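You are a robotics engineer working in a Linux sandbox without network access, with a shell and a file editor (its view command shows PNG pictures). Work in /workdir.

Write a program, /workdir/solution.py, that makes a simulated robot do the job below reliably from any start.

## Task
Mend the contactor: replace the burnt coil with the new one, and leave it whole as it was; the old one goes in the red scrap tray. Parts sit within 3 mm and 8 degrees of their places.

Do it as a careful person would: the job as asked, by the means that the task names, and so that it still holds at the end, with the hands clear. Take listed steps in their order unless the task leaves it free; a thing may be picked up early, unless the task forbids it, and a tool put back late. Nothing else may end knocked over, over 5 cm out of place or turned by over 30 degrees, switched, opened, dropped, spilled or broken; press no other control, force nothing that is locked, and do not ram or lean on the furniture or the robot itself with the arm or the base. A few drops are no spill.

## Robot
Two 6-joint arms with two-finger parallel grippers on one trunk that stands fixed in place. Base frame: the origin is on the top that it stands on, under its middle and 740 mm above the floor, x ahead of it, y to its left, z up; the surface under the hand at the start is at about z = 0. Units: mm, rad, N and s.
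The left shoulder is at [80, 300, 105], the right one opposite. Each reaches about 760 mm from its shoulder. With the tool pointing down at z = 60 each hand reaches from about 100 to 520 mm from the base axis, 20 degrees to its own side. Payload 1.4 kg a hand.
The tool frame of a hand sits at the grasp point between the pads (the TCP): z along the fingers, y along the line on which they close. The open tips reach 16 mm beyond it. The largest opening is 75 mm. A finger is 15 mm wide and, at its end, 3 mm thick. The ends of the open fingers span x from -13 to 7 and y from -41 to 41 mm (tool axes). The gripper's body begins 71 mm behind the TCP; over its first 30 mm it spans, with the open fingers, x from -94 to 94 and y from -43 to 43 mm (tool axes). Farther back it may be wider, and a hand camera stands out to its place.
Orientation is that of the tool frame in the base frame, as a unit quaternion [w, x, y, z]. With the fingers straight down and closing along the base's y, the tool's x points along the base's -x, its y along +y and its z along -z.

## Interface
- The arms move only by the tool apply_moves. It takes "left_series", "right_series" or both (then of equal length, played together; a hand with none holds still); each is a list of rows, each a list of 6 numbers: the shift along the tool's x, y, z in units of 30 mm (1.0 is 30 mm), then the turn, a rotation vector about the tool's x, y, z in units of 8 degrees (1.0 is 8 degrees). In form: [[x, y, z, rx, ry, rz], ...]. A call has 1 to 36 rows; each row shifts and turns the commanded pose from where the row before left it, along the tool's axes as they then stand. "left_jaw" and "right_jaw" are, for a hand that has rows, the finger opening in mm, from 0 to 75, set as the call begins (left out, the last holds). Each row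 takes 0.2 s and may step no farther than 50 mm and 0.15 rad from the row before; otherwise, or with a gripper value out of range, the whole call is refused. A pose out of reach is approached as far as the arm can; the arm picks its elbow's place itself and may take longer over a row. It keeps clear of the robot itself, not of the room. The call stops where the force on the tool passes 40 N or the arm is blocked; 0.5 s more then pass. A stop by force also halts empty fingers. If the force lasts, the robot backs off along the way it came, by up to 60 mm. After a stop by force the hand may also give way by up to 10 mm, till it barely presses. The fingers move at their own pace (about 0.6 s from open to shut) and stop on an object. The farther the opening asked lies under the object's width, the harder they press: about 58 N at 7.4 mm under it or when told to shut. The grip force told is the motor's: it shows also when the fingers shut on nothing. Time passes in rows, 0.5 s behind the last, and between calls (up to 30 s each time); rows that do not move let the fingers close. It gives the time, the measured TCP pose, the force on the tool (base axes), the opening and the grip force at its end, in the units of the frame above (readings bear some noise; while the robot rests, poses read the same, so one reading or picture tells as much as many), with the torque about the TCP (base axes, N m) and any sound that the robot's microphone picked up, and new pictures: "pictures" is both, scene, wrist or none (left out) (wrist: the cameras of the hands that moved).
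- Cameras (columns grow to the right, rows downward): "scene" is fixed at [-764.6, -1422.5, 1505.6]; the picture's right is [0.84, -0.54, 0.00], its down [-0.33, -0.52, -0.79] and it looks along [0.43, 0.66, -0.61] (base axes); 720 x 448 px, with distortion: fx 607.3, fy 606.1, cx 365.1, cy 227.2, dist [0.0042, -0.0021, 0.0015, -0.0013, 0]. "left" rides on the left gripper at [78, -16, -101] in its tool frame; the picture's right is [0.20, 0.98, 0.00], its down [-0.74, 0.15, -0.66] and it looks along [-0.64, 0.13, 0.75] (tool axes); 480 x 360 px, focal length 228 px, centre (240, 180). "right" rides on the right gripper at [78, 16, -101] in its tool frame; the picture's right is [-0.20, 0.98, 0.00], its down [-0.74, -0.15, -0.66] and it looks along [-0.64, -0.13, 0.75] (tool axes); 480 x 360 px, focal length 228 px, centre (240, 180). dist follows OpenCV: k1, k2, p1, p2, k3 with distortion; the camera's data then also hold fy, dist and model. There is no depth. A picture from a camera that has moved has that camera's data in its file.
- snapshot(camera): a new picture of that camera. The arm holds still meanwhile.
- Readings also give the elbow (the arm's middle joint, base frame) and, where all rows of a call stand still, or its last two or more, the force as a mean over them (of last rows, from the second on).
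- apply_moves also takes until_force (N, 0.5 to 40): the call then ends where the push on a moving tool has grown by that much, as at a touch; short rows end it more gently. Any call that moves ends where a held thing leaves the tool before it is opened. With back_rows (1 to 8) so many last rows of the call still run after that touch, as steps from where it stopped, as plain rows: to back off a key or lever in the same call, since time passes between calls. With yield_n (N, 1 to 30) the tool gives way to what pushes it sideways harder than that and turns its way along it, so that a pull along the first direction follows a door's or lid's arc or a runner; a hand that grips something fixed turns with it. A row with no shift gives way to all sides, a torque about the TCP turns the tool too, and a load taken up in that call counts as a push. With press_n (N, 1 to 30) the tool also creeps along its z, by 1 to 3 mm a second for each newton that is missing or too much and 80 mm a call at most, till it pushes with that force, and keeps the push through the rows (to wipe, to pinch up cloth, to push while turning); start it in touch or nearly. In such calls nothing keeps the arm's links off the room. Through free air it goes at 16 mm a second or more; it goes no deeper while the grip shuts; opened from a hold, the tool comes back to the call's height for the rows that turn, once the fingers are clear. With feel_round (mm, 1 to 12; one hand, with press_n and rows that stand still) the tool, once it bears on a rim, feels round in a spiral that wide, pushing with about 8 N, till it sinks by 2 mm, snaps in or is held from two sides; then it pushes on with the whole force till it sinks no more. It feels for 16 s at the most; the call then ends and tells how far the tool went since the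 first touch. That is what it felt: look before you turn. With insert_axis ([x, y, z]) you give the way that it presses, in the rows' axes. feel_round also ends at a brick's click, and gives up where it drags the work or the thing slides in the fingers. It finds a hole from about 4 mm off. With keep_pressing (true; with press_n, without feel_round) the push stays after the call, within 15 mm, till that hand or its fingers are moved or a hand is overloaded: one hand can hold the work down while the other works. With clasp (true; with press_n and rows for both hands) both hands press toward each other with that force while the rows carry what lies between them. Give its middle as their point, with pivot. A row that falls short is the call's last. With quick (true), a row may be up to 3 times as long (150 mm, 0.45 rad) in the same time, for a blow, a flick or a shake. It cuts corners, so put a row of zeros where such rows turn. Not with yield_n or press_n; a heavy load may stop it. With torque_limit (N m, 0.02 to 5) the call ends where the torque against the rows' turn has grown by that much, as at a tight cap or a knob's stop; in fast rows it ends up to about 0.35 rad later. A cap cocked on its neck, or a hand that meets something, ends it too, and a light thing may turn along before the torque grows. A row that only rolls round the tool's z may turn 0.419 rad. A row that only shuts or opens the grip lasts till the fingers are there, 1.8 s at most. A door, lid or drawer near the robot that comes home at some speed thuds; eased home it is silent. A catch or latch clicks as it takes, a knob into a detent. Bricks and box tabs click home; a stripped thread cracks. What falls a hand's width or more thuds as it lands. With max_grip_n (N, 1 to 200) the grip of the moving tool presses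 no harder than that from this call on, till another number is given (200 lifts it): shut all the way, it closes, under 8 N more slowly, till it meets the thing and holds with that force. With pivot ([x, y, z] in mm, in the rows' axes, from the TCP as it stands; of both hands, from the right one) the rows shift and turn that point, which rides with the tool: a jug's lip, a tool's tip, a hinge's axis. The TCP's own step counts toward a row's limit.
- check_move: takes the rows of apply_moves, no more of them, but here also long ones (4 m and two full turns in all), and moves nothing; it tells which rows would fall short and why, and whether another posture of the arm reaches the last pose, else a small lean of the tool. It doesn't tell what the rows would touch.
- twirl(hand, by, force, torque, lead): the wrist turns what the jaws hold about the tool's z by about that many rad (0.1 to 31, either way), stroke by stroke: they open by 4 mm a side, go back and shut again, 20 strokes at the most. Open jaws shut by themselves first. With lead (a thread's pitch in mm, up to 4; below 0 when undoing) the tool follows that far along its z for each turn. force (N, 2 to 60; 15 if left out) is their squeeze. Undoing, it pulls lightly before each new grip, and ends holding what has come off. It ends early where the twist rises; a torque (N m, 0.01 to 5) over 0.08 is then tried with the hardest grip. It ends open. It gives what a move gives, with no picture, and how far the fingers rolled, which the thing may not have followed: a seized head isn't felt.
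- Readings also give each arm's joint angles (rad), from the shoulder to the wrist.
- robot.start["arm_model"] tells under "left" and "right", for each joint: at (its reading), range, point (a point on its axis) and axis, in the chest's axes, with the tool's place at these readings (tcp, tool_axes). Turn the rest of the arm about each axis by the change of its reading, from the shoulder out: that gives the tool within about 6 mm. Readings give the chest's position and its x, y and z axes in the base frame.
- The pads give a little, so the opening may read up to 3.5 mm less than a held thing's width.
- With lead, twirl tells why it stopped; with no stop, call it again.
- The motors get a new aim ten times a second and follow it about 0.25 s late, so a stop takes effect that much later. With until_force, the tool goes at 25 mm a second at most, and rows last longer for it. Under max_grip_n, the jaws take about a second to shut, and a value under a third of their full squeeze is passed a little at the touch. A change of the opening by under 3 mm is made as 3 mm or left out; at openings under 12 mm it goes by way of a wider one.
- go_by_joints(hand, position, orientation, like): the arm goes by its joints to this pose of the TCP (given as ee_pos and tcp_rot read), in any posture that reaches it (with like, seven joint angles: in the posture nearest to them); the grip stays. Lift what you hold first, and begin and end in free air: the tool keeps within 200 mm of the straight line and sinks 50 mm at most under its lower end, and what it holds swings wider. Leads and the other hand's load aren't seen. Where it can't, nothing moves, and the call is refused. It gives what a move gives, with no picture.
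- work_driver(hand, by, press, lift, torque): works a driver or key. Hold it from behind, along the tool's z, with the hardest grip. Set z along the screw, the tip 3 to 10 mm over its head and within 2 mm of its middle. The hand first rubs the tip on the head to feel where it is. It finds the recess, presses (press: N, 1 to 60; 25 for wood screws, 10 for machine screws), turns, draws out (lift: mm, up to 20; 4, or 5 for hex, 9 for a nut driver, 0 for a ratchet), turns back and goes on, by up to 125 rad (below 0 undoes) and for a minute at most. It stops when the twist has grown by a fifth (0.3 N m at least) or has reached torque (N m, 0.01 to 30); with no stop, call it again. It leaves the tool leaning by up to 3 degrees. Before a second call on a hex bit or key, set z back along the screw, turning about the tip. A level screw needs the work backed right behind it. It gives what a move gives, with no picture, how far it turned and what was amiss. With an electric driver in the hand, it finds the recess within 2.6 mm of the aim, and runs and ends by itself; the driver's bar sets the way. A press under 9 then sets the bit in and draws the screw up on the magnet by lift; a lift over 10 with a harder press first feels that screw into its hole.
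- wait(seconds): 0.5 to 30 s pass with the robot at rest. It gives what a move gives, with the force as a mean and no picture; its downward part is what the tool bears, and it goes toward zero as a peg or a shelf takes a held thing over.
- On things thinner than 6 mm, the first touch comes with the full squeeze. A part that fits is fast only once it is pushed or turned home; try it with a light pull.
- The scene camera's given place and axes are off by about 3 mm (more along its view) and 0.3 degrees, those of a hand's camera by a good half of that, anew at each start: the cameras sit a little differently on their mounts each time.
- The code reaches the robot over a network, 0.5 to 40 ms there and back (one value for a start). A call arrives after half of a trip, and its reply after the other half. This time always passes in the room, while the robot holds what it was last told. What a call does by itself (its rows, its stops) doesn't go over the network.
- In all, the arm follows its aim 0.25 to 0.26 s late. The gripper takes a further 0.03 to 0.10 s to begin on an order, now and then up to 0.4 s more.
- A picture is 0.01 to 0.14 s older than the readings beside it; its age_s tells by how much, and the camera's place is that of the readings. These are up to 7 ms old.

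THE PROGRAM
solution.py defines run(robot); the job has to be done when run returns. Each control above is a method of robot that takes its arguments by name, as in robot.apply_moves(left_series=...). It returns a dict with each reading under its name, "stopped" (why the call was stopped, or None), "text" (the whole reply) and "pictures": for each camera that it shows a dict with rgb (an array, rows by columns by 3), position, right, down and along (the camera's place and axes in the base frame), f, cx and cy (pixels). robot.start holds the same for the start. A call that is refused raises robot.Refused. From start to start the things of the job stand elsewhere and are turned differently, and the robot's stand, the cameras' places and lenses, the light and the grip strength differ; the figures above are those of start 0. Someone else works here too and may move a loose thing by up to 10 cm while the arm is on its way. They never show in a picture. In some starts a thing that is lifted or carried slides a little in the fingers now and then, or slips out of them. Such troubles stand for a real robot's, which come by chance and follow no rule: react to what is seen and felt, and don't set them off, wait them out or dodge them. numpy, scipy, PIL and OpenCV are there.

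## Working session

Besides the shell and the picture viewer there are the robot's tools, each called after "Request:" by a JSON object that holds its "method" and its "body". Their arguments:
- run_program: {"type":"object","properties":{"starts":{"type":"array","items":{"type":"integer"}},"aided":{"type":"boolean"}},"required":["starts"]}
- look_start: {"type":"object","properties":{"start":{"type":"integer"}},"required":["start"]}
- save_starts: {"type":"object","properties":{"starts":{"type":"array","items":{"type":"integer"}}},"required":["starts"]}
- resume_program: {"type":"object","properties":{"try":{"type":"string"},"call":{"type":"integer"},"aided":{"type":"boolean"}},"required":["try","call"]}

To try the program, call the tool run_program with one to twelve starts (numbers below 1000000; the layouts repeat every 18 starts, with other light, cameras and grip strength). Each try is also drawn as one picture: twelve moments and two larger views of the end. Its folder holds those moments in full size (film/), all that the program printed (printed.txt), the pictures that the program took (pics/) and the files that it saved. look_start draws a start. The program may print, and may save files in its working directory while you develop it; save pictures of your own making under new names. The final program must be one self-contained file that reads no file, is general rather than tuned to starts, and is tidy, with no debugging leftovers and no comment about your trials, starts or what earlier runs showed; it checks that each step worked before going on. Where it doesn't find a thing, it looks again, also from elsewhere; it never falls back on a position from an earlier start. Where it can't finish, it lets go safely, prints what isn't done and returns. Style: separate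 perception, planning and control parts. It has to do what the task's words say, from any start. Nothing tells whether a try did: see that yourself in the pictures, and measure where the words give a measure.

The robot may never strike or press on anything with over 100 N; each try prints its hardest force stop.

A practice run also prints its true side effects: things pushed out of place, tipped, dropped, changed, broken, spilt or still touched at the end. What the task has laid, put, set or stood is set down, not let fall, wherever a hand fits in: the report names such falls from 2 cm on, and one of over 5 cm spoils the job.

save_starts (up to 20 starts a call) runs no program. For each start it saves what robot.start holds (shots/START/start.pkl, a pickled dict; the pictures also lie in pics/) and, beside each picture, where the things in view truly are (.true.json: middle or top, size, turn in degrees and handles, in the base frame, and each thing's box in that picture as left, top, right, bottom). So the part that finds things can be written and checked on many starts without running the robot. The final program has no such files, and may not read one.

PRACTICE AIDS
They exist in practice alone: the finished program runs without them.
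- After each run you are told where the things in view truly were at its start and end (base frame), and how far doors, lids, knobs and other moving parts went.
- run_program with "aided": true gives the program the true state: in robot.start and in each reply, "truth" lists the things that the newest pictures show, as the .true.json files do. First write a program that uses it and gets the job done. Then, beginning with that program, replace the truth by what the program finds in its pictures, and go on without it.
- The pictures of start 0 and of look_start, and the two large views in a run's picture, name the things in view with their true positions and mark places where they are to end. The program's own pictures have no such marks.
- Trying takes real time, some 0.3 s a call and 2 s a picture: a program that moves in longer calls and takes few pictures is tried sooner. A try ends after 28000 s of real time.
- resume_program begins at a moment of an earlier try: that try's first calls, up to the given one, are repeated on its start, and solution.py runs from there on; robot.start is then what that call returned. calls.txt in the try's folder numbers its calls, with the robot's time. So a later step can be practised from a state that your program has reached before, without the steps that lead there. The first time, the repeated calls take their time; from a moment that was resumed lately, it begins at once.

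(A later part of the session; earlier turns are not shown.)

```bash
cd /workdir && cat src/3_planning.py
```

```text
# =============================================================================
# Planning
# =============================================================================

# pose: that of the tool in the part's frame; width: that of the part between the fingers.
Grip = namedtuple('Grip', 'cost pose width')
# target: the pose in which the part is to be left; place: what it is then in or on.
Plan = namedtuple('Plan', 'cost hand grip target place')


def ranked(options):
    """The possible ones of some grips or plans, cheapest first."""
    return sorted((option for option in options if option.cost < np.inf), key=lambda o: o.cost)


# ---- keeping clear

def gaps(points, bodies, exact=False):
    """For each point, a lower bound on its distance from the nearest of some bodies."""
    points = np.asarray(points, np.float32)
    least = np.full(points.shape[:-1], np.inf, np.float32)
    for body in bodies:
        local = apply(inv(body.pose).astype(np.float32), points.reshape(-1, 3)).T
        for planes in body.shape.planes if exact else body.shape.bulk:
            gap = (planes[:, :3] @ local + planes[:, 3:]).max(0) - body.slack
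            least = np.minimum(least, gap.reshape(least.shape))
    return least


@lru_cache
def hand_outline(opening, fine=False):
    """Balls (x, y, z, radius in the tool frame) that outline a hand."""
    points = [np.unique(gripper_shape(opening).corners, axis=0),
              lattice((-90, -46, -64), (8, 46, -64), 12 if fine else 33)]
    if fine:
        z, far, *faces = np.transpose(FINGER[::-1])
        points.append([(x, side * (opening / 2 + np.interp(level, z, y)), level)
                       for level, y, side in product(range(16, -60, -4), faces, (-1, 1))
                       for x in np.linspace(np.interp(level, z, far), 7, 6)])
    balls = [(80, 0, -105, 30), (40, 0, -112, 20), (-44, 0, -120, 42), (-44, 0, -170, 45)]
    return np.r_[np.pad(np.vstack(points), ((0, 0), (0, 1))), balls]


def clearance(arm, joints, outline, bodies):
    """How far the hand and the forearm stay from some bodies, and from the bench."""
    tool, points, _ = arm.chain(joints)
    share = np.linspace(0, 1, 5)[:, None]
    forearm = points[..., 2:3, :] * (1 - share) + points[..., 3:4, :] * share
    centres = np.concatenate([apply(tool, outline[:, :3]), forearm], -2)
    radii = np.r_[outline[:, 3], [45] * 5]
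    return (gaps(centres, bodies) - radii).min(-1), (centres[..., 2] - radii).min(-1)


def between(knots, count):
    """Evenly spaced postures on the straight pieces between knots (the second last axis)."""
    share = np.arange(1, count + 1)[:, None] / count
    pieces = knots[..., :-1, None, :] * (1 - share) + knots[..., 1:, None, :] * share
    return np.concatenate([knots[..., :1, :], pieces.reshape(knots.shape[:-2] + (-1, 6))], -2)


def detours(arm, start, goal):
    """Pairs of postures to pass through: over the straight way, at various heights."""
    line = between(np.array([start, goal]), 4)
    tools = arm.tool(line)
    low, high = sorted(tools[[0, -1], 2, 3])
    levels = np.array([low + 25, high, high + 20, high + 50])
    joints, room = arm.solve(np.array([[raised(tool, level - tool[2, 3]) for level in levels]
                                       for tool in tools]))
    stops = [(i, joints[i, j]) for i, j in np.argwhere(room > .02)]
    return np.array([line[[1, 3]]] + [(a, b) for (i, a), (j, b) in product(stops, stops) if i < j])


def route(arm, start, goal, outline, bodies, cruise, laden):
    """A path of postures that keeps clear of some bodies, and at a cruising height over the bench.

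    A load is carried no higher than need be."""
    def rate(vias):
        ends = np.ones((len(vias), 1, 1))
        paths = between(np.concatenate([ends * start, vias, ends * goal], 1), 12)
        clear, height = clearance(arm, paths, outline, bodies)
        steps = (np.linalg.norm(np.diff(arm.tool(paths)[..., :3, 3], axis=1), axis=2)
                 + 60 * np.linalg.norm(np.diff(paths, axis=1), axis=2))
        toll = (1 + (np.maximum(0, 32 - clear) / 9) ** 2 + (np.maximum(0, cruise - height) / 12) ** 2
                + laden * height / 60)
        costs = (steps * np.maximum(toll[:, 1:], toll[:, :-1])).sum(1)
        best = costs.argmin()
        return vias[best], paths[best], np.minimum(clear, height)[best], np.cumsum(np.r_[0, steps[best]])

    vias, random = detours(arm, start, goal), np.random.default_rng(0)
    for spread in (.3, .25, .2, .15, .1, .07, .05, .03):
        best, path, clear, way = rate(vias)
        if (clear >= np.minimum(24, np.minimum(clear[0] + way / 5, clear[-1] + (way[-1] - way) / 5)) - 2).all():
            break
        shaken = best + spread * random.normal(size=(60, 2, 6)) * (1, 1, 1, 1, .5, 1)
        vias = np.r_[best[None], shaken.clip(*(arm.limits + (.06, -.06)).T)]
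    if clear.min() < min(6, clear[0] - 4, clear[-1] - 4):
        raise Trouble('there is no clear way for the arm')
    return path


# ---- grips

def jaw_gap(width):
    """The opening with which the fingers go round something of that width."""
    return int(min(75, width + 18))


# For each axis of a part, the turn that makes fingers which close along y close along that axis.
ACROSS = {'x': rot([0, 0, np.pi / 2]), 'y': np.eye(3), 'z': rot([np.pi / 2, 0, 0])}


def usual_grips(name, for_contactor):
    """Grips from above on an upright part. A coil on the bench may be held either way."""
    part = PARTS[name]
    faces = part.faces[:2 if 'coil' in name and not for_contactor else 1]
    best = 5 if name == 'cover' else 15   # the tilt from which the camera sees past the part
    return [Grip(abs(tilt - best) / 12, pose(ACROSS[axis], (0, 0, part.grip))
                 @ pointing_down(0, *np.radians([way, tilt])), width)
            for (axis, width, _), way, tilt in product(faces, (0, 180), range(0, 41, 5))]


@lru_cache
def pinches(name):
    """Grips on a part from all round and of all depths. The more of the pads bears, the better."""
    shape, grips = SHAPES[name], []
    part, pad = [Body(shape, slack=0)], lattice((-28, 0, -13), (7, 0, 16), 2)
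    pad = pad[pad[:, 0] > np.interp(pad[:, 2], *np.transpose(FINGER[::-1])[:2])]
    tries = np.array([pointing_down(0, *np.radians([way, tilt])) @ upright(-2, 0, depth - 16)
                      for way, tilt, depth in product((0, 180), range(0, 360, 6), range(-18, 19, 3))])
    for axis, width, middle in PARTS[name].faces:
        tools, outline = pose(ACROSS[axis], middle) @ tries, hand_outline(jaw_gap(width - 12), True)
        areas = np.min([4 * (gaps(apply(tools, pad + (0, y, 0)), part, True) < 0).sum(1)
                        for y in (1 - width / 2, width / 2 - 1)], 0)
        clear = (gaps(apply(tools, outline[:, :3]), part, True) - outline[:, 3]).min(1)
        levers = np.linalg.norm(apply(inv(tools), shape.mass_centre[None])[:, 0] - (2, 0, 8), axis=1)
        grips += [Grip(2 + (400 + 10 * lever) / area + 10 / (80 - width), tool, width)
                  for tool, area, lever, free in zip(tools, areas, levers, clear > 2)
                  if free and area > 45]
    return grips


def cramp(name, grip, frame, bodies=()):
    """What it costs if the hand slants much, or has little room on its way down to a part at a pose."""
    tool, outline = frame @ grip.pose, hand_outline(jaw_gap(grip.width), True)
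    tilt = np.pi - slant(tool)
    if tilt > 1:
        return np.inf
    points, foot = apply(tool, outline[:, :3]), SHAPES[name].levels(frame)[0]
    clear = (points[:, 2] - outline[:, 3]).min() - foot * (foot < 6)
    if bodies and clear > 2:
        way = [points, *(apply(backed(tool, back), outline[:, :3]) for back in (6, 14, 25))]
        clear = min(clear, (gaps(way, bodies, True) - outline[:, 3]).min() + 1)
    return 2 * tilt ** 2 + 15 / clear if clear > 2 else np.inf


def leaned(name, stance, grip):
    """A stance, or a pose that drops gently into it, if that spares the hand much slant."""
    shape, tool = SHAPES[name], stance @ grip.pose
    axis, excess = -np.sign(tool[2, 0]) * tool[:3, 1], np.pi - slant(tool) - .55
    if not .15 < excess < 1.1 or abs(axis[2]) > .2:
        return stance
    return shape.resting(rot(min(excess, .6 * shape.tipping(stance, axis)) * axis) @ stance[:3, :3])


def leaving(name, grip, stance):
    """What it costs to leave a part in a stance from a grip."""
    frame = leaned(name, stance, grip)
    return cramp(name, grip, frame) + 3 * np.linalg.norm(frame[2, :3] - stance[2, :3])


@lru_cache
def righting_grips(name):
    """For each stance of a part, grips that bring it nearer to upright, with all the cost to come."""
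    grips, stances = pinches(name), SHAPES[name].stances
    taking = np.array([[6 + grip.cost + cramp(name, grip, stance, [Body(SHAPES[name], stance)])
                        for grip in grips] for stance in stances])
    leave = np.array([[leaving(name, grip, stance) for grip in grips] for stance in stances])
    ahead = np.r_[0, [np.inf] * (len(stances) - 1)]
    for _ in range(4):
        totals = taking + (leave + ahead[:, None]).min(0)
        ahead[1:] = totals[1:].min(1)
    return [ranked(grip._replace(cost=cost) for grip, cost in zip(grips, row)) for row in totals]


def settled(name, frame, level):
    """The pose that a part drops into when it is let go, touching a level surface at that height."""
    shape = SHAPES[name]
    up = max((stance[2, :3] for stance in shape.stances), key=lambda up: up @ frame[2, :3])
    turn = Rotation.align_vectors((0, 0, 1), frame[:3, :3] @ up)[0].as_rotvec()
    corners = apply(frame, shape.corners)
    rest = twisted(frame, np.r_[turn, 0, 0, 0], corners[corners[:, 2].argmin()])
    return raised(rest, level - shape.levels(rest)[0])


def distinct(plans, count):
    """For each hand, the first few of some plans whose grips differ in more than depth."""
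    kinds = {}
    for plan in plans:
        turn = tuple((3 * plan.grip.pose[:3, :3]).round().ravel())
        kinds.setdefault(plan.hand, {}).setdefault(turn, plan)
    return [plan for kind in kinds.values() for plan in list(kind.values())[:count]]


def open_height(name, frame, tool):
    """How far over a tool pose its open fingers are well clear of a part."""
    return SHAPES[name].levels(frame)[1] - tool[2, 3] + 42


def likeliest_seat(misses):
    """How far off its seeming place a seat most likely is, given the offsets that missed it.

    The pictures tell least about x, as the camera looks that way."""
    offsets = grid(.5, 12)

    def catches(tries):
        return .8 * np.exp(-((np.reshape(tries, (-1, 1, 3)) - offsets)[..., :2] / 1.15) ** 4).prod(2)

    odds = bell(offsets, 0, (1, .6, 1)) + .3 * bell(offsets, 0, (3.5, 1.2, 1))
    return offsets[(catches(offsets) @ (odds * (1 - catches(misses)).prod(0))).argmax()]


class Planner:
    """Chooses hands, grips, places and ways."""

    def __init__(self, world, hands):
        self.world, self.hands = world, hands
        self.random = np.random.default_rng(0)
        self.whim = 0   # by how much costs are shaken, so that what has failed is not repeated
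        self.refused = {side: [] for side in hands}   # tool poses that a hand cannot be taken to

    def _shaken(self, cost):
        return cost + self.whim * self.random.random()

    def obstacles(self, hand, *but, resting=False):
        """What a hand has to keep clear of; the other arm is where it is, or at rest."""
        bodies = self.world.bodies(*but) + [Body(MAST, slack=6), Body(FEET, slack=5)]
        for other in self.hands.values():
            if other is not hand:
                bodies += other.bodies(35, self.rest(other) if resting else None)
        return bodies

    # ---- postures and ways

    @staticmethod
    def rest(hand):
        """The posture in which an arm is out of the way."""
        position = hand.arm.foot + (150, 105 * HANDS[hand.side], 185)
        return hand.arm.solve(pointing_down(position, 0, .35))[0]

    @staticmethod
    def lookout(hand, inward):
        """The posture from which a hand's camera looks over the bench, turned inward."""
        side = HANDS[hand.side]
        position = hand.arm.foot + (170 * np.cos(inward / 4), -side * 170 * np.sin(inward / 4), 185)
        return hand.arm.solve(pointing_down(position, -side * inward, .3))[0]

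    def viewpoints(self, point):
        """Hands and postures from which a camera sees a point well: best first, no two alike."""
        found, chosen, point = [], [], np.array([*point[:2], 20])
        for hand in self.hands.values():
            bearing, bodies = np.arctan2(*(point - hand.arm.foot)[1::-1]), self.obstacles(hand, resting=True)
            for distance, pitch, swing in product((250, 310, 400, 520), (.2, .45, .7, .95), (-1, -.5, 0, .5, 1)):
                eye = point - distance * pointing_down(point, bearing + swing, pitch)[:3, 2]
                tool = pointing_down(eye, bearing + swing, pitch - .35) @ upright(*-hand.mount[:3, 3])
                joints, room = hand.arm.solve(tool)
                clear, height = clearance(hand.arm, joints, hand_outline(75), bodies)
                if room > .05 and clear > 20 and height > 110:
                    hidden = gaps(np.linspace(eye, point, 30)[:-4], self.world.bodies()).min() < 0
                    found.append((self._shaken(distance / 70 + pitch + 3 * hidden), hand, joints, eye))
        for _, hand, joints, eye in sorted(found, key=lambda item: item[0]):
            if all(np.linalg.norm(eye - other) > 130 for _, _, other in chosen):
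                chosen.append((hand, joints, eye))
        return [(hand, joints) for hand, joints, _ in chosen]

    def route(self, hand, goal, start=None):
        outline = hand_outline(round(hand.opening))
        if hand.load:
            load = apply(hand.load_pose, lattice(SHAPES[hand.load].low, SHAPES[hand.load].high, 35))
            outline = np.r_[outline, np.pad(load, ((0, 0), (0, 1)))]
        cruise = 130 if self.world.lost else 58
        return route(hand.arm, hand.joints if start is None else start, goal, outline,
                     self.obstacles(hand), cruise, bool(hand.load))

    def lift(self, name, frame, place):
        """How far a part at some pose has to rise to be clear of a place."""
        level = {'contactor': self.world.contactor(name).shape.high[2] + 15, 'scrap tray': 65}
        return max(30, level.get(place, 0) - SHAPES[name].levels(frame)[0])

    def escape(self, hand):
        """How far a laden hand has to rise for its load to be clear of what is under it."""
        name, frame = hand.load, hand.held_pose
        level = {'contactor': self.world.contactor().shape.high[2] + 15, 'scrap tray': 65}
        return level.get(self.world.place_of(name, frame), 30) - SHAPES[name].levels(frame)[0]

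    def hover(self, name, frame, grip, place):
        """How high over its grip on a part the hand comes and goes."""
        return max(self.lift(name, frame, place), open_height(name, frame, frame @ grip.pose))

    def dip(self, name, frame, grip, place):
        """The tool poses on the way down to a grip on a part, and up again."""
        height = self.hover(name, frame, grip, place)
        return [backed(frame @ grip.pose, back) for back in (height, 0, height)]

    def refuse(self, hand, tool):
        self.refused[hand.side].append(tool)

    # ---- grips and places

    def strain(self, hand, name, grips, frames, place):
        """For each grip and each pose of a part, how awkward it is there; inf where impossible."""
        tools = frames @ np.array([grip.pose for grip in grips])[:, None]
        height = min(self.hover(name, frames[0], grip, place) for grip in grips) + 8
        joints, room = hand.arm.solve(np.array([tools, raised(tools, height)]))
        cost, usable = np.full(tools.shape[:2], np.inf), room.min(0) > .03
        for refused in self.refused[hand.side]:
            usable &= np.abs((tools - refused) * (100, 100, 100, 1)).max((2, 3)) > 12
        if usable.any():
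            joints, room = joints[:, usable], room[:, usable].min(0)
            bodies = self.obstacles(hand, name, *{place} & {'contactor'}, resting=True)
            outline = hand_outline(jaw_gap(min(grip.width for grip in grips)))
            clear = clearance(hand.arm, joints, outline, bodies)[0].min(0)
            reach = np.linalg.norm(tools[usable, :2, 3] - hand.arm.foot[:2], axis=1)
            cost[usable] = np.where(clear > 2, (
                10 * np.maximum(0, .25 - room) + np.maximum(0, 30 - clear) ** 2 / 120
                + np.abs(joints[0, :, 5]) / 2 + np.abs(reach - 290) / 100
                + np.maximum(0, 210 - reach) / 20), np.inf)
        return cost

    def options(self, name, grips, frames, place):
        """The hands and grips that can serve one of some poses, as plans, best first."""
        plans = []
        for hand in self.hands.values() if grips else ():
            for grip, costs in zip(grips, self.strain(hand, name, grips, frames, place)):
                cost = self._shaken(grip.cost + costs.min())
                plans.append(Plan(cost, hand, grip, frames[costs.argmin()], place))
        return ranked(plans)

    def targets(self, name, place):
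        """The upright poses in which a part may be left at a place, and what each costs."""
        if place == 'bench':
            return self.spots(name)
        if place == 'contactor':
            frames = self.world.seat(name) @ turns((0, 180) if 'coil' in name else (0,))
            return frames, np.zeros(len(frames))
        frames = np.array([upright(x, 0, TRAY_FLOOR) @ turn
                           for x, turn in product((-22, 0, 22), turns(range(0, 360, 30)))])
        return self.world.pose(place) @ frames, np.abs(frames[:, 0, 3]) / 20

    def spots(self, name):
        """Free poses for a part on the bench round the contactor, and what each costs."""
        middle = self.world.calibration.contactor[:3, 3]
        places = middle + grid(30, 11)
        distance = np.linalg.norm(places - middle, axis=1)
        bodies = self.world.bodies(name) + [Body(MAST, slack=70), Body(FEET, slack=25)]
        free = gaps(places + (0, 0, 5), bodies, True) - np.hypot(*SHAPES[name].high[:2])
        cost = distance / 100 + np.maximum(0, 45 - free) / 15
        for other in set(self.world.loose) & set(PARTS) - {name}:
            apart = np.linalg.norm(places - self.world.loose[other][:3, 3], axis=1)
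            cost += np.maximum(0, (170 if other == 'new coil' else 120) - apart) / 10
        for point in self.world.shunned:
            cost += np.maximum(0, 110 - np.linalg.norm(places - point, axis=1)) / 5
        keep = np.flatnonzero((free > 5) & (distance < 330) & (places[:, 0] > 60))
        headings = turns(range(0, 360, 30))
        frames = [upright(*place) @ turn for place, turn in product(places[keep], headings)]
        return np.array(frames).reshape(-1, 4, 4), np.repeat(cost[keep], len(headings))

    def setdowns(self, name, pickups, stance, place='bench', onward=()):
        """Plans that follow some pickups by laying the part at a place in a stance.

        If onward plans are given, one of their grips has to be able to take it from there."""
        places, costs = self.targets(name, place)
        plans = []
        if onward and len(places):
            costs = costs + 5 + np.min([
                plan.cost + self.strain(plan.hand, name, [plan.grip], places @ stance, place)[0]
                for plan in distinct(onward, 3)], 0)
        places, costs = places[costs < np.inf], costs[costs < np.inf]
        for pickup in distinct(pickups, 8) if len(places) else ():
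            if sum(plan.hand is pickup.hand for plan in ranked(plans)) < 4:
                frames = places @ leaned(name, stance, pickup.grip)
                total = pickup.cost + costs + self.strain(pickup.hand, name, [pickup.grip], frames, place)[0]
                for _ in range(2):
                    target = frames[total.argmin()]
                    plans.append(pickup._replace(cost=total.min(), target=target, place=place))
                    total[np.linalg.norm(frames[:, :3, 3] - target[:3, 3], axis=1) < 70] = np.inf
        return ranked(plans)

    def deliveries(self, name, place):
        """Plans that take an upright part to a place, or on the bench to where that is easier."""
        source, plans, onward = self.world.place_of(name), [], ()
        pickups = self.options(name, usual_grips(name, source == 'contactor'),
                               self.world.pose(name)[None], source)
        if place != 'bench':
            (frames, costs), grips = self.targets(name, place), usual_grips(name, place == 'contactor')
            for pickup in pickups:
                if pickup.grip.width in [grip.width for grip in grips]:
                    total = costs + self.strain(pickup.hand, name, [pickup.grip], frames, place)[0]
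                    plans.append(pickup._replace(cost=pickup.cost + total.min(),
                                                 target=frames[total.argmin()], place=place))
            onward = self.options(name, grips, frames, place)[:1]
            if not onward or min([plan.cost for plan in plans], default=np.inf) < 13:
                return ranked(plans)
        return ranked(plans + self.setdowns(name, pickups, np.eye(4), onward=onward))

    def rightings(self, name, pickups, place):
        """Plans that follow some pickups by standing the part upright on the bench, or a step
        nearer to that. In the scrap tray it may lie any way up."""
        branches, plans = [], []
        for lying, (stance, grips) in enumerate(zip(SHAPES[name].stances, righting_grips(name))):
            usable = ranked(plan._replace(cost=plan.cost + leaving(name, plan.grip, stance))
                            for plan in pickups)
            if usable and (not lying or place == 'scrap tray'):
                branches.append((usable[0].cost, usable, stance, place, ()))
            elif usable and grips:
                onward = [Plan(grip.cost, hand, grip, None, place)
                          for grip, hand in product(grips, self.hands.values())]
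                branches.append((usable[0].cost + grips[0].cost, usable, stance, place, onward))
        for bound, *branch in sorted(branches, key=lambda branch: branch[0]):
            if not plans or bound < plans[0].cost:
                plans = ranked(plans + self.setdowns(name, *branch))
        return plans

    def transfers(self, name, place):
        """Plans for taking a part to the 'bench', 'scrap tray' or 'contactor', or toward it."""
        world, frame = self.world, self.world.pose(name)
        plans = self.deliveries(name, place) if world.over_seat(name) or not world.astray(name) else []
        if plans or name in world.seated:
            return plans
        near = [body for body in world.bodies(name) if gaps([frame[:3, 3]], [body])[0] < 160]
        near.append(Body(SHAPES[name], frame))
        grips = ranked(grip._replace(cost=grip.cost + cramp(name, grip, frame, near))
                       for grip in usual_grips(name, True) + pinches(name))
        pickups = self.options(name, grips, frame[None], world.place_of(name))
        return (place == 'scrap tray' and self.rightings(name, pickups, place)
                or self.rightings(name, pickups, 'bench'))

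    def unloadings(self, hand):
        """Plans for putting what a hand holds on the bench."""
        grip = Grip(0, inv(hand.load_pose), hand.load_width)
        return self.rightings(hand.load, [Plan(0, hand, grip, None, 'bench')], 'bench')
```

```bash
cd /workdir && cat src/4_control.py
```

```text
# =============================================================================
# Control
# =============================================================================

class Hand:
    """One arm and its gripper. Postures and poses are true ones, not the motors' readings."""

    FRICTION = np.radians([.26, .5, .5, .4, .4, .38])   # how far a command has to lead its joint
    LANDING = np.radians(.12)                           # how far off a joint comes to rest
    WEIGHTS = np.array([45, 45, 45, 1, 1, .4])          # what counts in a pose's error

    def __init__(self, robot, side, calibration):
        self.robot, self.side, self.calibration = robot, side, calibration
        self.arm = Kinematics(robot.start, side)
        self.heard = ''
        self._read(robot.start)
        self.mount = inv(self.arm.tool(self.reading)) @ reported_camera(robot.start['pictures'][side])
        self.command, self.friction, self.sag = self.reading.copy(), self.FRICTION.copy(), np.zeros(6)
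        self.load, self.load_width = None, 0
        self.load_pose = self.gripped_at = None   # in the tool frame: now, and at its last firm hold

    def _read(self, reply):
        self.reading = np.array(reply[f'{self.side}_joint angles'])[JOINTS]
        self.opening = reply[f'{self.side}_grip_width']
        self.squeeze = reply[f'{self.side}_finger_force']
        self.force = np.array(reply[f'{self.side}_force'])
        self.heard += str(reply.get('heard') or '')

    @property
    def joints(self):
        return self.reading + self.calibration.joint_errors(self.side)

    @property
    def pose(self):
        return self.arm.tool(self.joints)

    @property
    def held_pose(self):
        return self.pose @ self.load_pose

    @property
    def slipped(self):
        """Whether the part that it took has left the fingers."""
        return self.load is not None and self.opening < self.load_width - 5

    def bodies(self, slack, joints=None):
        """The arm, the gripper and what it holds, as they are or in another posture."""
        joints = self.joints if joints is None else joints
        tool = self.arm.tool(joints)
        bodies = [Body(self.arm.links(joints), slack=slack),
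                  Body(gripper_shape(round(self.opening)), tool, slack)]
        if self.load is not None:
            bodies.append(Body(SHAPES[self.load], tool @ self.load_pose, slack + 1))
        return bodies

    # ---- talking to the robot

    def _rows(self, commands):
        tools = self.arm.tool(np.array([self.command, *commands]))
        steps = inv(tools[:-1]) @ tools[1:]
        return np.c_[steps[:, :3, 3] / 30, rotvec(steps[:, :3, :3]) / np.radians(8)].tolist()

    def _paced(self, commands, pace):
        """Commands respaced into rows of at most pace mm, which start and end gently."""
        commands = np.array([self.command, *commands])
        rows = np.array(self._rows(commands[1:]))
        effort = np.maximum(np.linalg.norm(rows[:, :3], axis=1) * 30 / pace,
                            np.linalg.norm(rows[:, 3:], axis=1) * 1.3)
        marks = np.r_[0, np.cumsum(effort + 1e-9)]
        count = int(marks[-1]) + 3
        speeds = np.minimum(1, np.minimum(np.arange(count), np.arange(count)[::-1]) / 3 + 1 / 3)
        at = np.cumsum(speeds) / speeds.sum() * marks[-1]
        return np.transpose([np.interp(at, marks, joint) for joint in commands.T])

    def _send(self, commands, **options):
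        """Play commands, row by row. Tells whether they ran to their end."""
        commands = np.array([*commands, commands[-1]])
        for first in range(0, len(commands), 36):
            batch, before = commands[first:first + 36], self.reading
            try:
                reply = self.robot.apply_moves(**{f'{self.side}_series': self._rows(batch)}, **options)
            except self.robot.Refused as refusal:
                raise Trouble(f'a move was refused: {refusal}') from refusal
            self._read(reply)
            self.calibration.loosen(self.side, np.abs(self.reading - before))
            short = 'out of reach' in reply['text']
            if not (reply['stopped'] or short):
                self.command = batch[-1]
            elif 'on the row' in str(reply['stopped']):
                way = between(np.array([self.command, *batch]), 8)
                apart = self.arm.tool(way)[:, :3, 3] - self.arm.tool(self.reading)[:3, 3]
                self.command = way[np.linalg.norm(apart, axis=1).argmin()]
            else:
                self.command = self.reading.copy()
            if self.slipped:
                raise Trouble(f'the {self.load} slipped out of the fingers')
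            if short:
                raise Trouble(f'the {self.side} arm cannot go where it should')
            if reply['stopped']:
                return False
        return True

    def can_follow(self, path):
        """Whether the robot finds nothing in the way of its arm along a path."""
        commands = path[np.linspace(0, len(path) - 1, min(len(path), 30)).astype(int)]
        rows = self._rows(commands - self.calibration.joint_errors(self.side))
        return 'would fall short' not in self.robot.check_move(**{f'{self.side}_series': rows})['text']

    # ---- moving through free air

    def follow(self, path, pace=28, **options):
        """Follow a path, leading each joint by its friction. Tells whether nothing stopped it."""
        path = np.array([self.reading, *path - self.calibration.joint_errors(self.side)])
        leads = [np.zeros(6)]
        for step in np.diff(path, axis=0):
            leads.append(np.clip(leads[-1] + 5 * step / self.friction, -1, 1))
        commands = path[1:] + self.sag + leads[1:] * self.friction
        if not self._send(self._paced(commands, pace), **options):
            return False
        turned = np.abs(self.reading - path[0])
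        error = (path[-1] - self.reading).clip(-.01, .01) * (np.abs(leads[-1]) > .95) * (turned > .003)
        self.sag += error * np.where(turned.max() > .15, .55, .3)
        self.friction = np.clip(self.friction + .12 * error * leads[-1],
                                .6 * self.FRICTION, 1.8 * self.FRICTION)
        return True

    def line(self, target):
        """The postures on the straight way to a tool pose."""
        start = self.pose
        twist = twist_between(start, target, start[:3, 3])
        count = int(np.linalg.norm(twist[3:]) / 2 + np.linalg.norm(twist[:3]) / .02) + 1
        path, room = self.arm.solve(np.array(
            [twisted(start, twist * i / count, start[:3, 3]) for i in range(1, count + 1)]))
        if room.min() < 0:
            raise Trouble(f'the {self.side} arm does not reach there')
        return path

    def error(self, target):
        """The weighted twist to a tool pose, about the held part's foot or the grasp point."""
        point = (self.pose if self.load is None else self.held_pose)[:3, 3]
        return twist_between(self.pose, target, point) * self.WEIGHTS, point

    def miss(self, target):
        return np.linalg.norm(self.error(target)[0])

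    def nudge(self, target):
        """Make a small correction with few joints, as each one that moves lands a little off."""
        (error, point), (_, points, axes) = self.error(target), self.arm.chain(self.joints)
        effects = (np.c_[axes, np.cross(axes, point - points)] * self.WEIGHTS).T
        choices = []
        for used in list(product((0, 1), repeat=6))[1:]:
            step = np.linalg.lstsq(effects * used, error, rcond=1e-6)[0]
            cost = np.sum((effects @ step - error) ** 2) + np.sum((self.LANDING * effects * used) ** 2)
            choices.append((cost, step))
        step = min(choices, key=lambda choice: choice[0])[1]
        step = np.sign(step) * np.maximum(np.abs(step), 1.3 * self.LANDING) * (np.abs(step) > 1e-4)
        self.follow(self.joints + step[None], 6)

    def go(self, target, tolerance=2., pace=14):
        """Go straight to a tool pose, and correct till the readings agree."""
        for _ in range(4):
            if self.miss(target) < tolerance:
                break
            if self.miss(target) < 4:
                self.nudge(target)
            elif not self.follow(self.line(target), pace):
                raise Trouble(f'the {self.side} hand met something')

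    def rise(self, tool, height, stride=200):
        """Draw back from a tool pose as far toward a height as the arm can, stride by stride."""
        start = np.linalg.norm(self.pose[:3, 3] - tool[:3, 3])
        while height > start and self.arm.solve(backed(tool, height))[1] < .02:
            height -= 5
        for back in np.linspace(start, height, int(np.ceil(max(0, height - start) / stride)) + 1)[1:]:
            self.go(backed(tool, back), 3 if stride < 50 else 6, 8 if stride < 50 else 14)

    # ---- moving in touch

    def feel_down(self, target):
        """Go down to a tool pose, ready to stop at a touch. Tells whether the way was free."""
        return (any(self.follow(self.line(target), 5, until_force=force) for force in (6, 9))
                or self.pose[2, 3] < target[2, 3] + 4)

    def shift(self, *offsets, pace=5):
        """Move the command through some offsets from where it is, whether or not the hand follows."""
        tool = self.arm.tool(self.command)
        commands, room = self.arm.solve(np.array([upright(*offset) @ tool for offset in offsets]))
        if room.min() < 0:
            raise Trouble(f'the {self.side} arm does not reach there')
        return self._send(self._paced(commands, pace))

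    def bear_down(self, lag=5, most=25):
        """Sink till the hand stays behind its command: what it holds then rests on something."""
        height = self.pose[2, 3]
        for sunk in range(4, most + lag + 4, 4):
            self.shift((0, 0, -4))
            if sunk - (height - self.pose[2, 3]) >= lag:
                return True
        return False

    def relax(self):
        """Stop pushing, and stay there."""
        self._send(self._paced([self.reading + self.sag], 6))

    # ---- the fingers

    def set_jaw(self, opening):
        self._send([self.command] * 3, **{f'{self.side}_jaw': float(opening)})

    def grasp(self, name, frame, width):
        """Close on a part at a pose, which that centres and squares between the pads."""
        self.set_jaw(width - 10)
        if abs(self.opening - width + 1) > 3.5 or self.squeeze < 8:
            raise Trouble(f'the fingers did not close on the {name}')
        held = inv(self.pose) @ frame
        across = held[:3, np.abs(held[1, :3]).argmax()]
        square = np.r_[np.cross(across * np.sign(across[1]), (0, 1, 0)), 0, -held[1, 3], 0]
        self.load, self.load_width = name, self.opening
        self.load_pose = self.gripped_at = twisted(held, square, np.array([0, held[1, 3], 0]))

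    def release(self):
        """Open the fingers. Gives the pose in which the part was left."""
        self.relax()
        frame, self.load = self.held_pose, None
        self.set_jaw(jaw_gap(self.load_width + 1))
        return frame
```

```bash
cd /workdir && cat src/5_job.py
```

```text
# =============================================================================
# The job
# =============================================================================

class Job:
    """Takes the contactor apart and puts it together again, checking each step.

    What comes next is always worked out from where things are, so it can go on after a trouble."""

    MOST_STEPS, MOST_TROUBLES = 70, 16

    def __init__(self, robot):
        self.robot, self.world = robot, World()
        self.hands = {side: Hand(robot, side, self.world.calibration) for side in HANDS}
        self.eyes = Eyes(robot, self.world, self.hands)
        self.planner = Planner(self.world, self.hands)
        self.handled = None     # the loose part that fingers are round, and may have pushed
        self.stuck = False      # whether the hands have stayed where a trouble stopped them
        self.unchecked = False  # whether a trouble may have shifted something in the contactor

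    # ---- getting about

    def travel(self, hand, goal):
        if np.abs(goal - hand.joints).max() > .04:
            if not hand.follow(self.planner.route(hand, goal), 16 if hand.load else 28):
                raise Trouble(f'the {hand.side} hand met something')

    def carry(self, hand, frame):
        """Bring the held part to a pose."""
        goal, room = hand.arm.solve(frame @ inv(hand.load_pose))
        if room < 0:
            raise Trouble(f'the {hand.side} arm does not reach there')
        self.travel(hand, goal)

    def park(self, but=None):
        for hand in self.hands.values():
            if hand is not but:
                self.travel(hand, self.planner.rest(hand))

    def feasible(self, hand, *tools):
        """Whether the robot can take a hand through some tool poses, its other arm parked."""
        self.park(but=hand)
        goals, room = hand.arm.solve(np.array(tools))
        try:
            legs = [self.planner.route(hand, goal, start)[4::4] if np.abs(goal - start).max() > .5
                    else [goal] for start, goal in zip([hand.joints, *goals], goals)]
        except Trouble:
            return False
        return room.min() > 0 and hand.can_follow(np.vstack(legs))

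    # ---- finding things

    def survey(self):
        """Find the leaflet, the contactor, the tray and the new coil."""
        eyes, world, pictures = self.eyes, self.world, self.robot.start['pictures']
        world.lost = {name: upright(200) for name in ('scrap tray', 'new coil')}

        def views():
            return [eyes.view(name, picture) for name, picture in pictures.items()]

        eyes.find_leaflet(views())
        for inward in (.9, .3, 1.3):
            for hand in self.hands.values():
                self.travel(hand, self.planner.lookout(hand, inward))
            pictures = {name: eyes.picture(name) for name in pictures}
            if 'leaflet' not in world.loose:
                eyes.find_leaflet(views())
            if (world.contactor_found or eyes.find_contactor(views())) and 'leaflet' in world.loose:
                break
        if not world.contactor_found:
            raise Trouble('the contactor is nowhere to be seen')
        corrected = views()
        eyes.find_leaflet(corrected)
        for name in list(world.lost):
            eyes.find_standing(name, corrected, world.calibration.contactor[:3, 3], 420, least=1.5)

    def look_round(self, point, skip):
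        """Views of a point: that of the scene camera, and those of a hand from two places."""
        views = []
        for hand, joints in self.planner.viewpoints(point)[skip:skip + 6]:
            if len(views) < 2 and self.feasible(hand, hand.arm.tool(joints)):
                self.travel(hand, joints)
                views.append(self.eyes.view(hand.side))
        return [self.eyes.view('scene'), *views[::-1]]

    def hunt(self, name):
        """Look for a lost thing: round where it was last, then all over the bench."""
        last = self.world.lost[name][:3, 3]
        points = [np.array([x, y, 0]) for x, y in product((90, 330), (-380, -130, 130, 380))]
        points.sort(key=lambda point: np.linalg.norm(point - last))
        for point, skip in [(last, 0), (last, 2), *((point, 0) for point in points)]:
            views = self.look_round(point, skip)
            find = self.eyes.find_fallen if name in self.world.tumbled else self.eyes.find_standing
            if find(name, views, point, 220):
                return
        raise Trouble(f'the {name} is nowhere to be seen')

    def look_at(self, hand, name, view=None):
        """See where a thing is now. Tells by how much that is off where it was taken to be."""
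        before, view = self.world.pose(name), view or self.eyes.view(hand.side)
        if name in self.world.seated and not view.anchored:
            raise Trouble('the contactor does not show where it should')
        if not (self.eyes.sits if name in self.world.seated else self.eyes.find_again)(name, view):
            self.world.lose(name, before)
            raise Trouble(f'the {name} does not show where it should')
        twist = twist_between(before, self.world.pose(name), before[:3, 3])
        return np.linalg.norm(twist * (60, 60, 60, 1, 1, 1))

    # ---- taking a part

    def choose(self, name, place):
        """The best plan for a part that the robot can follow, and the tool pose that it begins at."""
        frame, source = self.world.pose(name), self.world.place_of(name)
        for _ in range(12):
            plans = self.planner.transfers(name, place)
            if not plans:
                break
            _, hand, grip, target, goal = plans[0]
            there, back = (self.planner.dip(name, at, grip, where)
                           for at, where in ((frame, source), (target, goal)))
            if self.feasible(hand, *there, *back):
                return plans[0], there[0]
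            self.planner.refuse(hand, back[1] if self.feasible(hand, *there) else there[1])
        raise Trouble(f'no hand can take the {name} to the {place}')

    def approach(self, name, place):
        """Bring the best hand, open, over a part, wherever that is by then. Gives the plan."""
        for _ in range(5):
            plan, start = self.choose(name, place)
            hand, astray = plan.hand, self.world.astray(name)
            if abs(hand.opening - jaw_gap(plan.grip.width)) > 3:
                hand.set_jaw(jaw_gap(plan.grip.width))
            self.travel(hand, hand.arm.solve(start)[0])
            if self.look_at(hand, name) < (9 if astray else 20) and self.world.astray(name) == astray:
                grip = self.world.pose(name) @ plan.grip.pose
                if self.feasible(hand, grip):
                    return plan
                self.planner.refuse(hand, grip)
        raise Trouble(f'the {name} does not stay in one place')

    def take(self, name, place):
        """Pick a part up, ready for its way to a place. Gives the plan."""
        plan = self.approach(name, place)
        hand, source = plan.hand, self.world.place_of(name)

        def tool(back=0):
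            return backed(self.world.pose(name) @ plan.grip.pose, back)

        clear = open_height(name, self.world.pose(name), tool())
        hand.go(tool(min(clear, hand.pose[2, 3] - tool()[2, 3])), 3)
        self.handled = name if name in self.world.loose else None
        for back in (clear - 18, 0) if self.world.astray(name) else (0,):
            if not hand.feel_down(tool(back)):
                raise Trouble(f'the fingers met something on their way round the {name}')
            view = self.eyes.view(hand.side)
            if self.handled:
                self.eyes.refine(name, view)
            hand.go(tool(back), 1.6)
        frame, start = self.world.pose(name), tool()
        lift = self.planner.lift(name, frame, source)
        hand.grasp(name, frame, plan.grip.width)
        if name == 'cover' and source == 'contactor':
            self.unsnap(hand)
        self.handled = None
        self.world.forget(name)
        self.eyes.witnesses.pop(name, None)
        hand.rise(start, lift, 200 if source == 'bench' else 25)
        return plan

    def unsnap(self, hand):
        """Pull the cover up, harder and harder, till its catches let go."""
        height, hand.heard = hand.pose[2, 3], ''
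        for _ in range(18):
            hand.shift((0, 0, 4))
            if 'pop' in hand.heard or hand.pose[2, 3] > height + 10:
                return
            if hand.force[2] < -34:
                break
        hand.release()
        raise Trouble('the cover does not come off')

    # ---- putting a part down

    def put_down(self, hand, target, place):
        """Set the held part down on the bench or in the tray, and see that it stands there."""
        name, lift = hand.load, self.planner.lift(hand.load, target, place)
        for _ in range(3):
            self.carry(hand, raised(target, lift))
            view = self.eyes.view(hand.side)
            seen = self.eyes.measure_held(hand, view)
            if place == 'bench':
                self.check_spot(view, name, target)
                break
            target = inv(self.world.pose(place)) @ target
            moved = self.look_at(hand, place, view)
            target = self.world.pose(place) @ target
            if moved < 25:
                break
        tool = target @ inv(hand.load_pose)
        hand.go(raised(tool, min(lift, max(20, hand.pose[2, 3] - tool[2, 3]))), 4)
        hand.feel_down(raised(tool, 3))
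        if not hand.bear_down() or hand.pose[2, 3] > tool[2, 3] + (10 if seen else 28):
            self.world.shunned.append(target[:3, 3])
            raise Trouble(f'the {name} did not come to rest on the {place}')
        self.world.put(name, settled(name, hand.release(), SHAPES[name].levels(target)[0]))
        self.handled = name
        hand.rise(hand.pose, max(lift, open_height(name, target, hand.pose)))
        self.look_at(hand, name)
        self.handled = None

    def check_spot(self, view, name, target):
        """See that nothing has been moved to where a part is to be set down."""
        if len(self.world.shunned) < 4 and not self.eyes.bare(view, name, target):
            self.world.shunned.append(target[:3, 3])
            views = [view, self.eyes.view('scene')]
            for other, frame in list(self.world.loose.items()):
                if other != 'leaflet' and not self.world.astray(other):
                    self.eyes.find_standing(other, views, frame[:3, 3], 130, least=3.9)
            raise Trouble(f'the place for the {name} is not free')

    def line_up(self, hand, aim, height, tolerance):
        """Bring the held part over a pose in its seat's frame, by what the camera shows of both."""
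        for _ in range(7):
            view = self.eyes.view(hand.side)
            if not self.eyes.measure_held(hand, view):
                raise Trouble(f'the {hand.load} does not show in the fingers')
            if not view.anchored and tolerance < 2:
                raise Trouble(f'the seat of the {hand.load} does not show')
            level = np.clip(self.offset(hand)[2], height - 1.5, height + 3)
            goal = raised(self.world.seat(hand.load) @ aim, level) @ inv(hand.load_pose)
            if hand.miss(goal) < tolerance:
                return
            if hand.miss(goal) < 4:
                hand.nudge(goal)
            else:
                hand.go(goal, 3)
            tolerance *= 1.1

    def offset(self, hand):
        """Where the held part is in its seat's frame."""
        return (inv(self.world.seat(hand.load)) @ hand.held_pose)[:3, 3]

    def sink(self, hand, aim, height):
        """Lower the held part to a height over its seat, or into it. Tells whether it got there."""
        frame = raised(self.world.seat(hand.load) @ aim, max(height, 2))
        free = hand.feel_down(frame @ inv(hand.load_pose))
        if free and height:
            return True
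        if not height:
            hand.bear_down()
        self.eyes.measure_held(hand, self.eyes.view(hand.side))
        if self.offset(hand)[2] > height + 3.8:
            return False
        return bool(height) or hand.load != 'cover' or self.snap(hand)

    def peek(self, hand, height):
        """Look at the contactor from beside it, before the held part comes to hide it."""
        near = np.copysign(80, self.offset(hand)[1])
        for side in (near, -near):
            frame = self.world.seat(hand.load) @ upright(0, side, height)
            if self.feasible(hand, frame @ inv(hand.load_pose)):
                self.carry(hand, frame)
                self.eyes.measure_held(hand, self.eyes.view(hand.side))
                return

    def fit_in(self, hand, target):
        """Seat the held part in the contactor, and see that it sits there.

        Where it hangs on a rim, it is lifted and tried again a little to one side."""
        name, gates, misses = hand.load, PARTS[hand.load].gates, []
        turn = upright(yaw=np.pi * ((inv(self.world.seat(name)) @ target)[0, 0] < 0))
        if name == 'cover':
            self.peek(hand, gates[0] + 3)
        self.carry(hand, raised(self.world.seat(name) @ turn, gates[0] + 3))
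        hand.heard = ''
        for gate, below in zip(gates, (*gates[1:], 0)):
            while True:
                aim = upright(*likeliest_seat(misses)) @ turn
                self.line_up(hand, aim, gate, 2.5 if gate == gates[0] else .9)
                if self.sink(hand, aim, below):
                    break
                misses.append(self.offset(hand))
                if len(misses) == 14:
                    raise Trouble(f'the {name} does not go into its seat')
                hand.relax()
                hand.go(raised(hand.pose, max(3, gate + 1 - misses[-1][2])), 2.5, 8)
        frame = hand.release()
        self.world.seated += (name,)
        self.world.tumbled.discard(name)
        hand.rise(hand.pose, open_height(name, frame, hand.pose))
        self.look_at(hand, name)

    def snap(self, hand):
        """Press the cover down, harder and harder. Tells whether its catches took."""
        for _ in range(18):
            taken = 'snap' in hand.heard or 'click' in hand.heard
            hand.shift((0, 0, -4))
            if taken or hand.force[2] > 33:
                break
        return 'snap' in hand.heard or 'click' in hand.heard

    def bring(self, name, place):
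        plan = self.take(name, place)
        if plan.place == 'contactor':
            self.fit_in(plan.hand, plan.target)
        else:
            self.put_down(plan.hand, plan.target, plan.place)

    # ---- after a trouble

    def back_off(self, hand):
        """Take stock of what a hand holds, and draw it up out of whatever it is in."""
        if hand.slipped:
            self.world.lose(hand.load, hand.held_pose)
            hand.load = None
        hand.relax()
        if hand.load:
            self.world.forget(hand.load)
            hand.rise(hand.pose, self.planner.escape(hand), 25)
        else:
            if hand.squeeze > 5:
                hand.set_jaw(jaw_gap(hand.opening))
            hand.rise(hand.pose, 160 - hand.pose[2, 3])

    def unload(self, hand):
        """Put what a hand holds on the bench, to take it afresh from there."""
        self.eyes.measure_held(hand, self.eyes.view(hand.side))
        for plan in self.planner.unloadings(hand)[:8]:
            tool = plan.target @ plan.grip.pose
            if self.feasible(hand, raised(tool, 30), tool):
                return self.put_down(hand, plan.target, 'bench')
        raise Trouble(f'there is no place for the {hand.load}')

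    def recover(self):
        if self.handled in self.world.loose:
            self.world.lose(self.handled, self.world.loose[self.handled])
        self.handled = None
        for hand in self.hands.values():
            self.back_off(hand)
        self.stuck = False

    # ---- the whole

    def steps_left(self):
        """The parts that still have to be brought somewhere, in order, each with its place."""
        seated, steps = self.world.seated, []
        if 'burnt coil' in seated:
            steps, seated = [(name, 'bench') for name in seated[:0:-1]], ()
        if not self.world.in_tray('burnt coil'):
            steps.append(('burnt coil', 'scrap tray'))
        return steps + [(name, 'contactor') for name in MENDED[len(seated):]]

    def advance(self):
        """Do what comes next. Tells whether anything was left to do."""
        world = self.world
        laden = [hand for hand in self.hands.values() if hand.load]
        strays = [name for name in world.loose if world.astray(name)
                  and not (name == 'burnt coil' and world.in_tray(name))]
        if self.stuck:
            self.recover()
        elif not world.contactor_found:
            self.survey()
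        elif laden:
            self.unload(laden[0])
        elif world.lost:
            self.hunt(next(iter(world.lost)))
        elif strays:
            top = max(strays, key=lambda name: SHAPES[name].levels(world.pose(name))[0])
            self.bring(top, 'scrap tray' if top == 'burnt coil' else 'bench')
        elif self.unchecked and 'new coil' in world.seated:
            self.approach(world.seated[-1], 'bench')
            self.unchecked = False
        elif self.steps_left():
            self.unchecked = False
            self.bring(*self.steps_left()[0])
        else:
            self.park()
            return False
        return True

    def work(self):
        """Do the job. Tells whether it is done."""
        troubles = 0
        for _ in range(self.MOST_STEPS):
            try:
                if not self.advance():
                    return True
            except Trouble as trouble:
                print(f'Trouble: {trouble}.')
                troubles += 1
                self.stuck = self.unchecked = True
                self.planner.whim = min(troubles - 1, 4)
                if troubles == self.MOST_TROUBLES:
                    break
        return False

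    def let_go(self):
        """Leave off: set down what is held, at worst right where it is, and take the hands away."""
        with suppress(Trouble):
            self.recover()
        for hand in self.hands.values():
            with suppress(Trouble):
                if hand.load:
                    self.unload(hand)
            with suppress(Trouble):
                if hand.load:
                    hand.feel_down(raised(hand.pose, -SHAPES[hand.load].levels(hand.held_pose)[0]))
                    hand.bear_down()
                    hand.release()
            with suppress(Trouble):
                self.back_off(hand)
                self.travel(hand, self.planner.rest(hand))


def run(robot):
    job = Job(robot)
    if job.work():
        print('Done: the new coil is in, the contactor is whole, the burnt coil is in the scrap tray.')
    else:
        job.let_go()
        print('Not done:', '; '.join(f'{name} to the {place}' for name, place in job.steps_left()))
```

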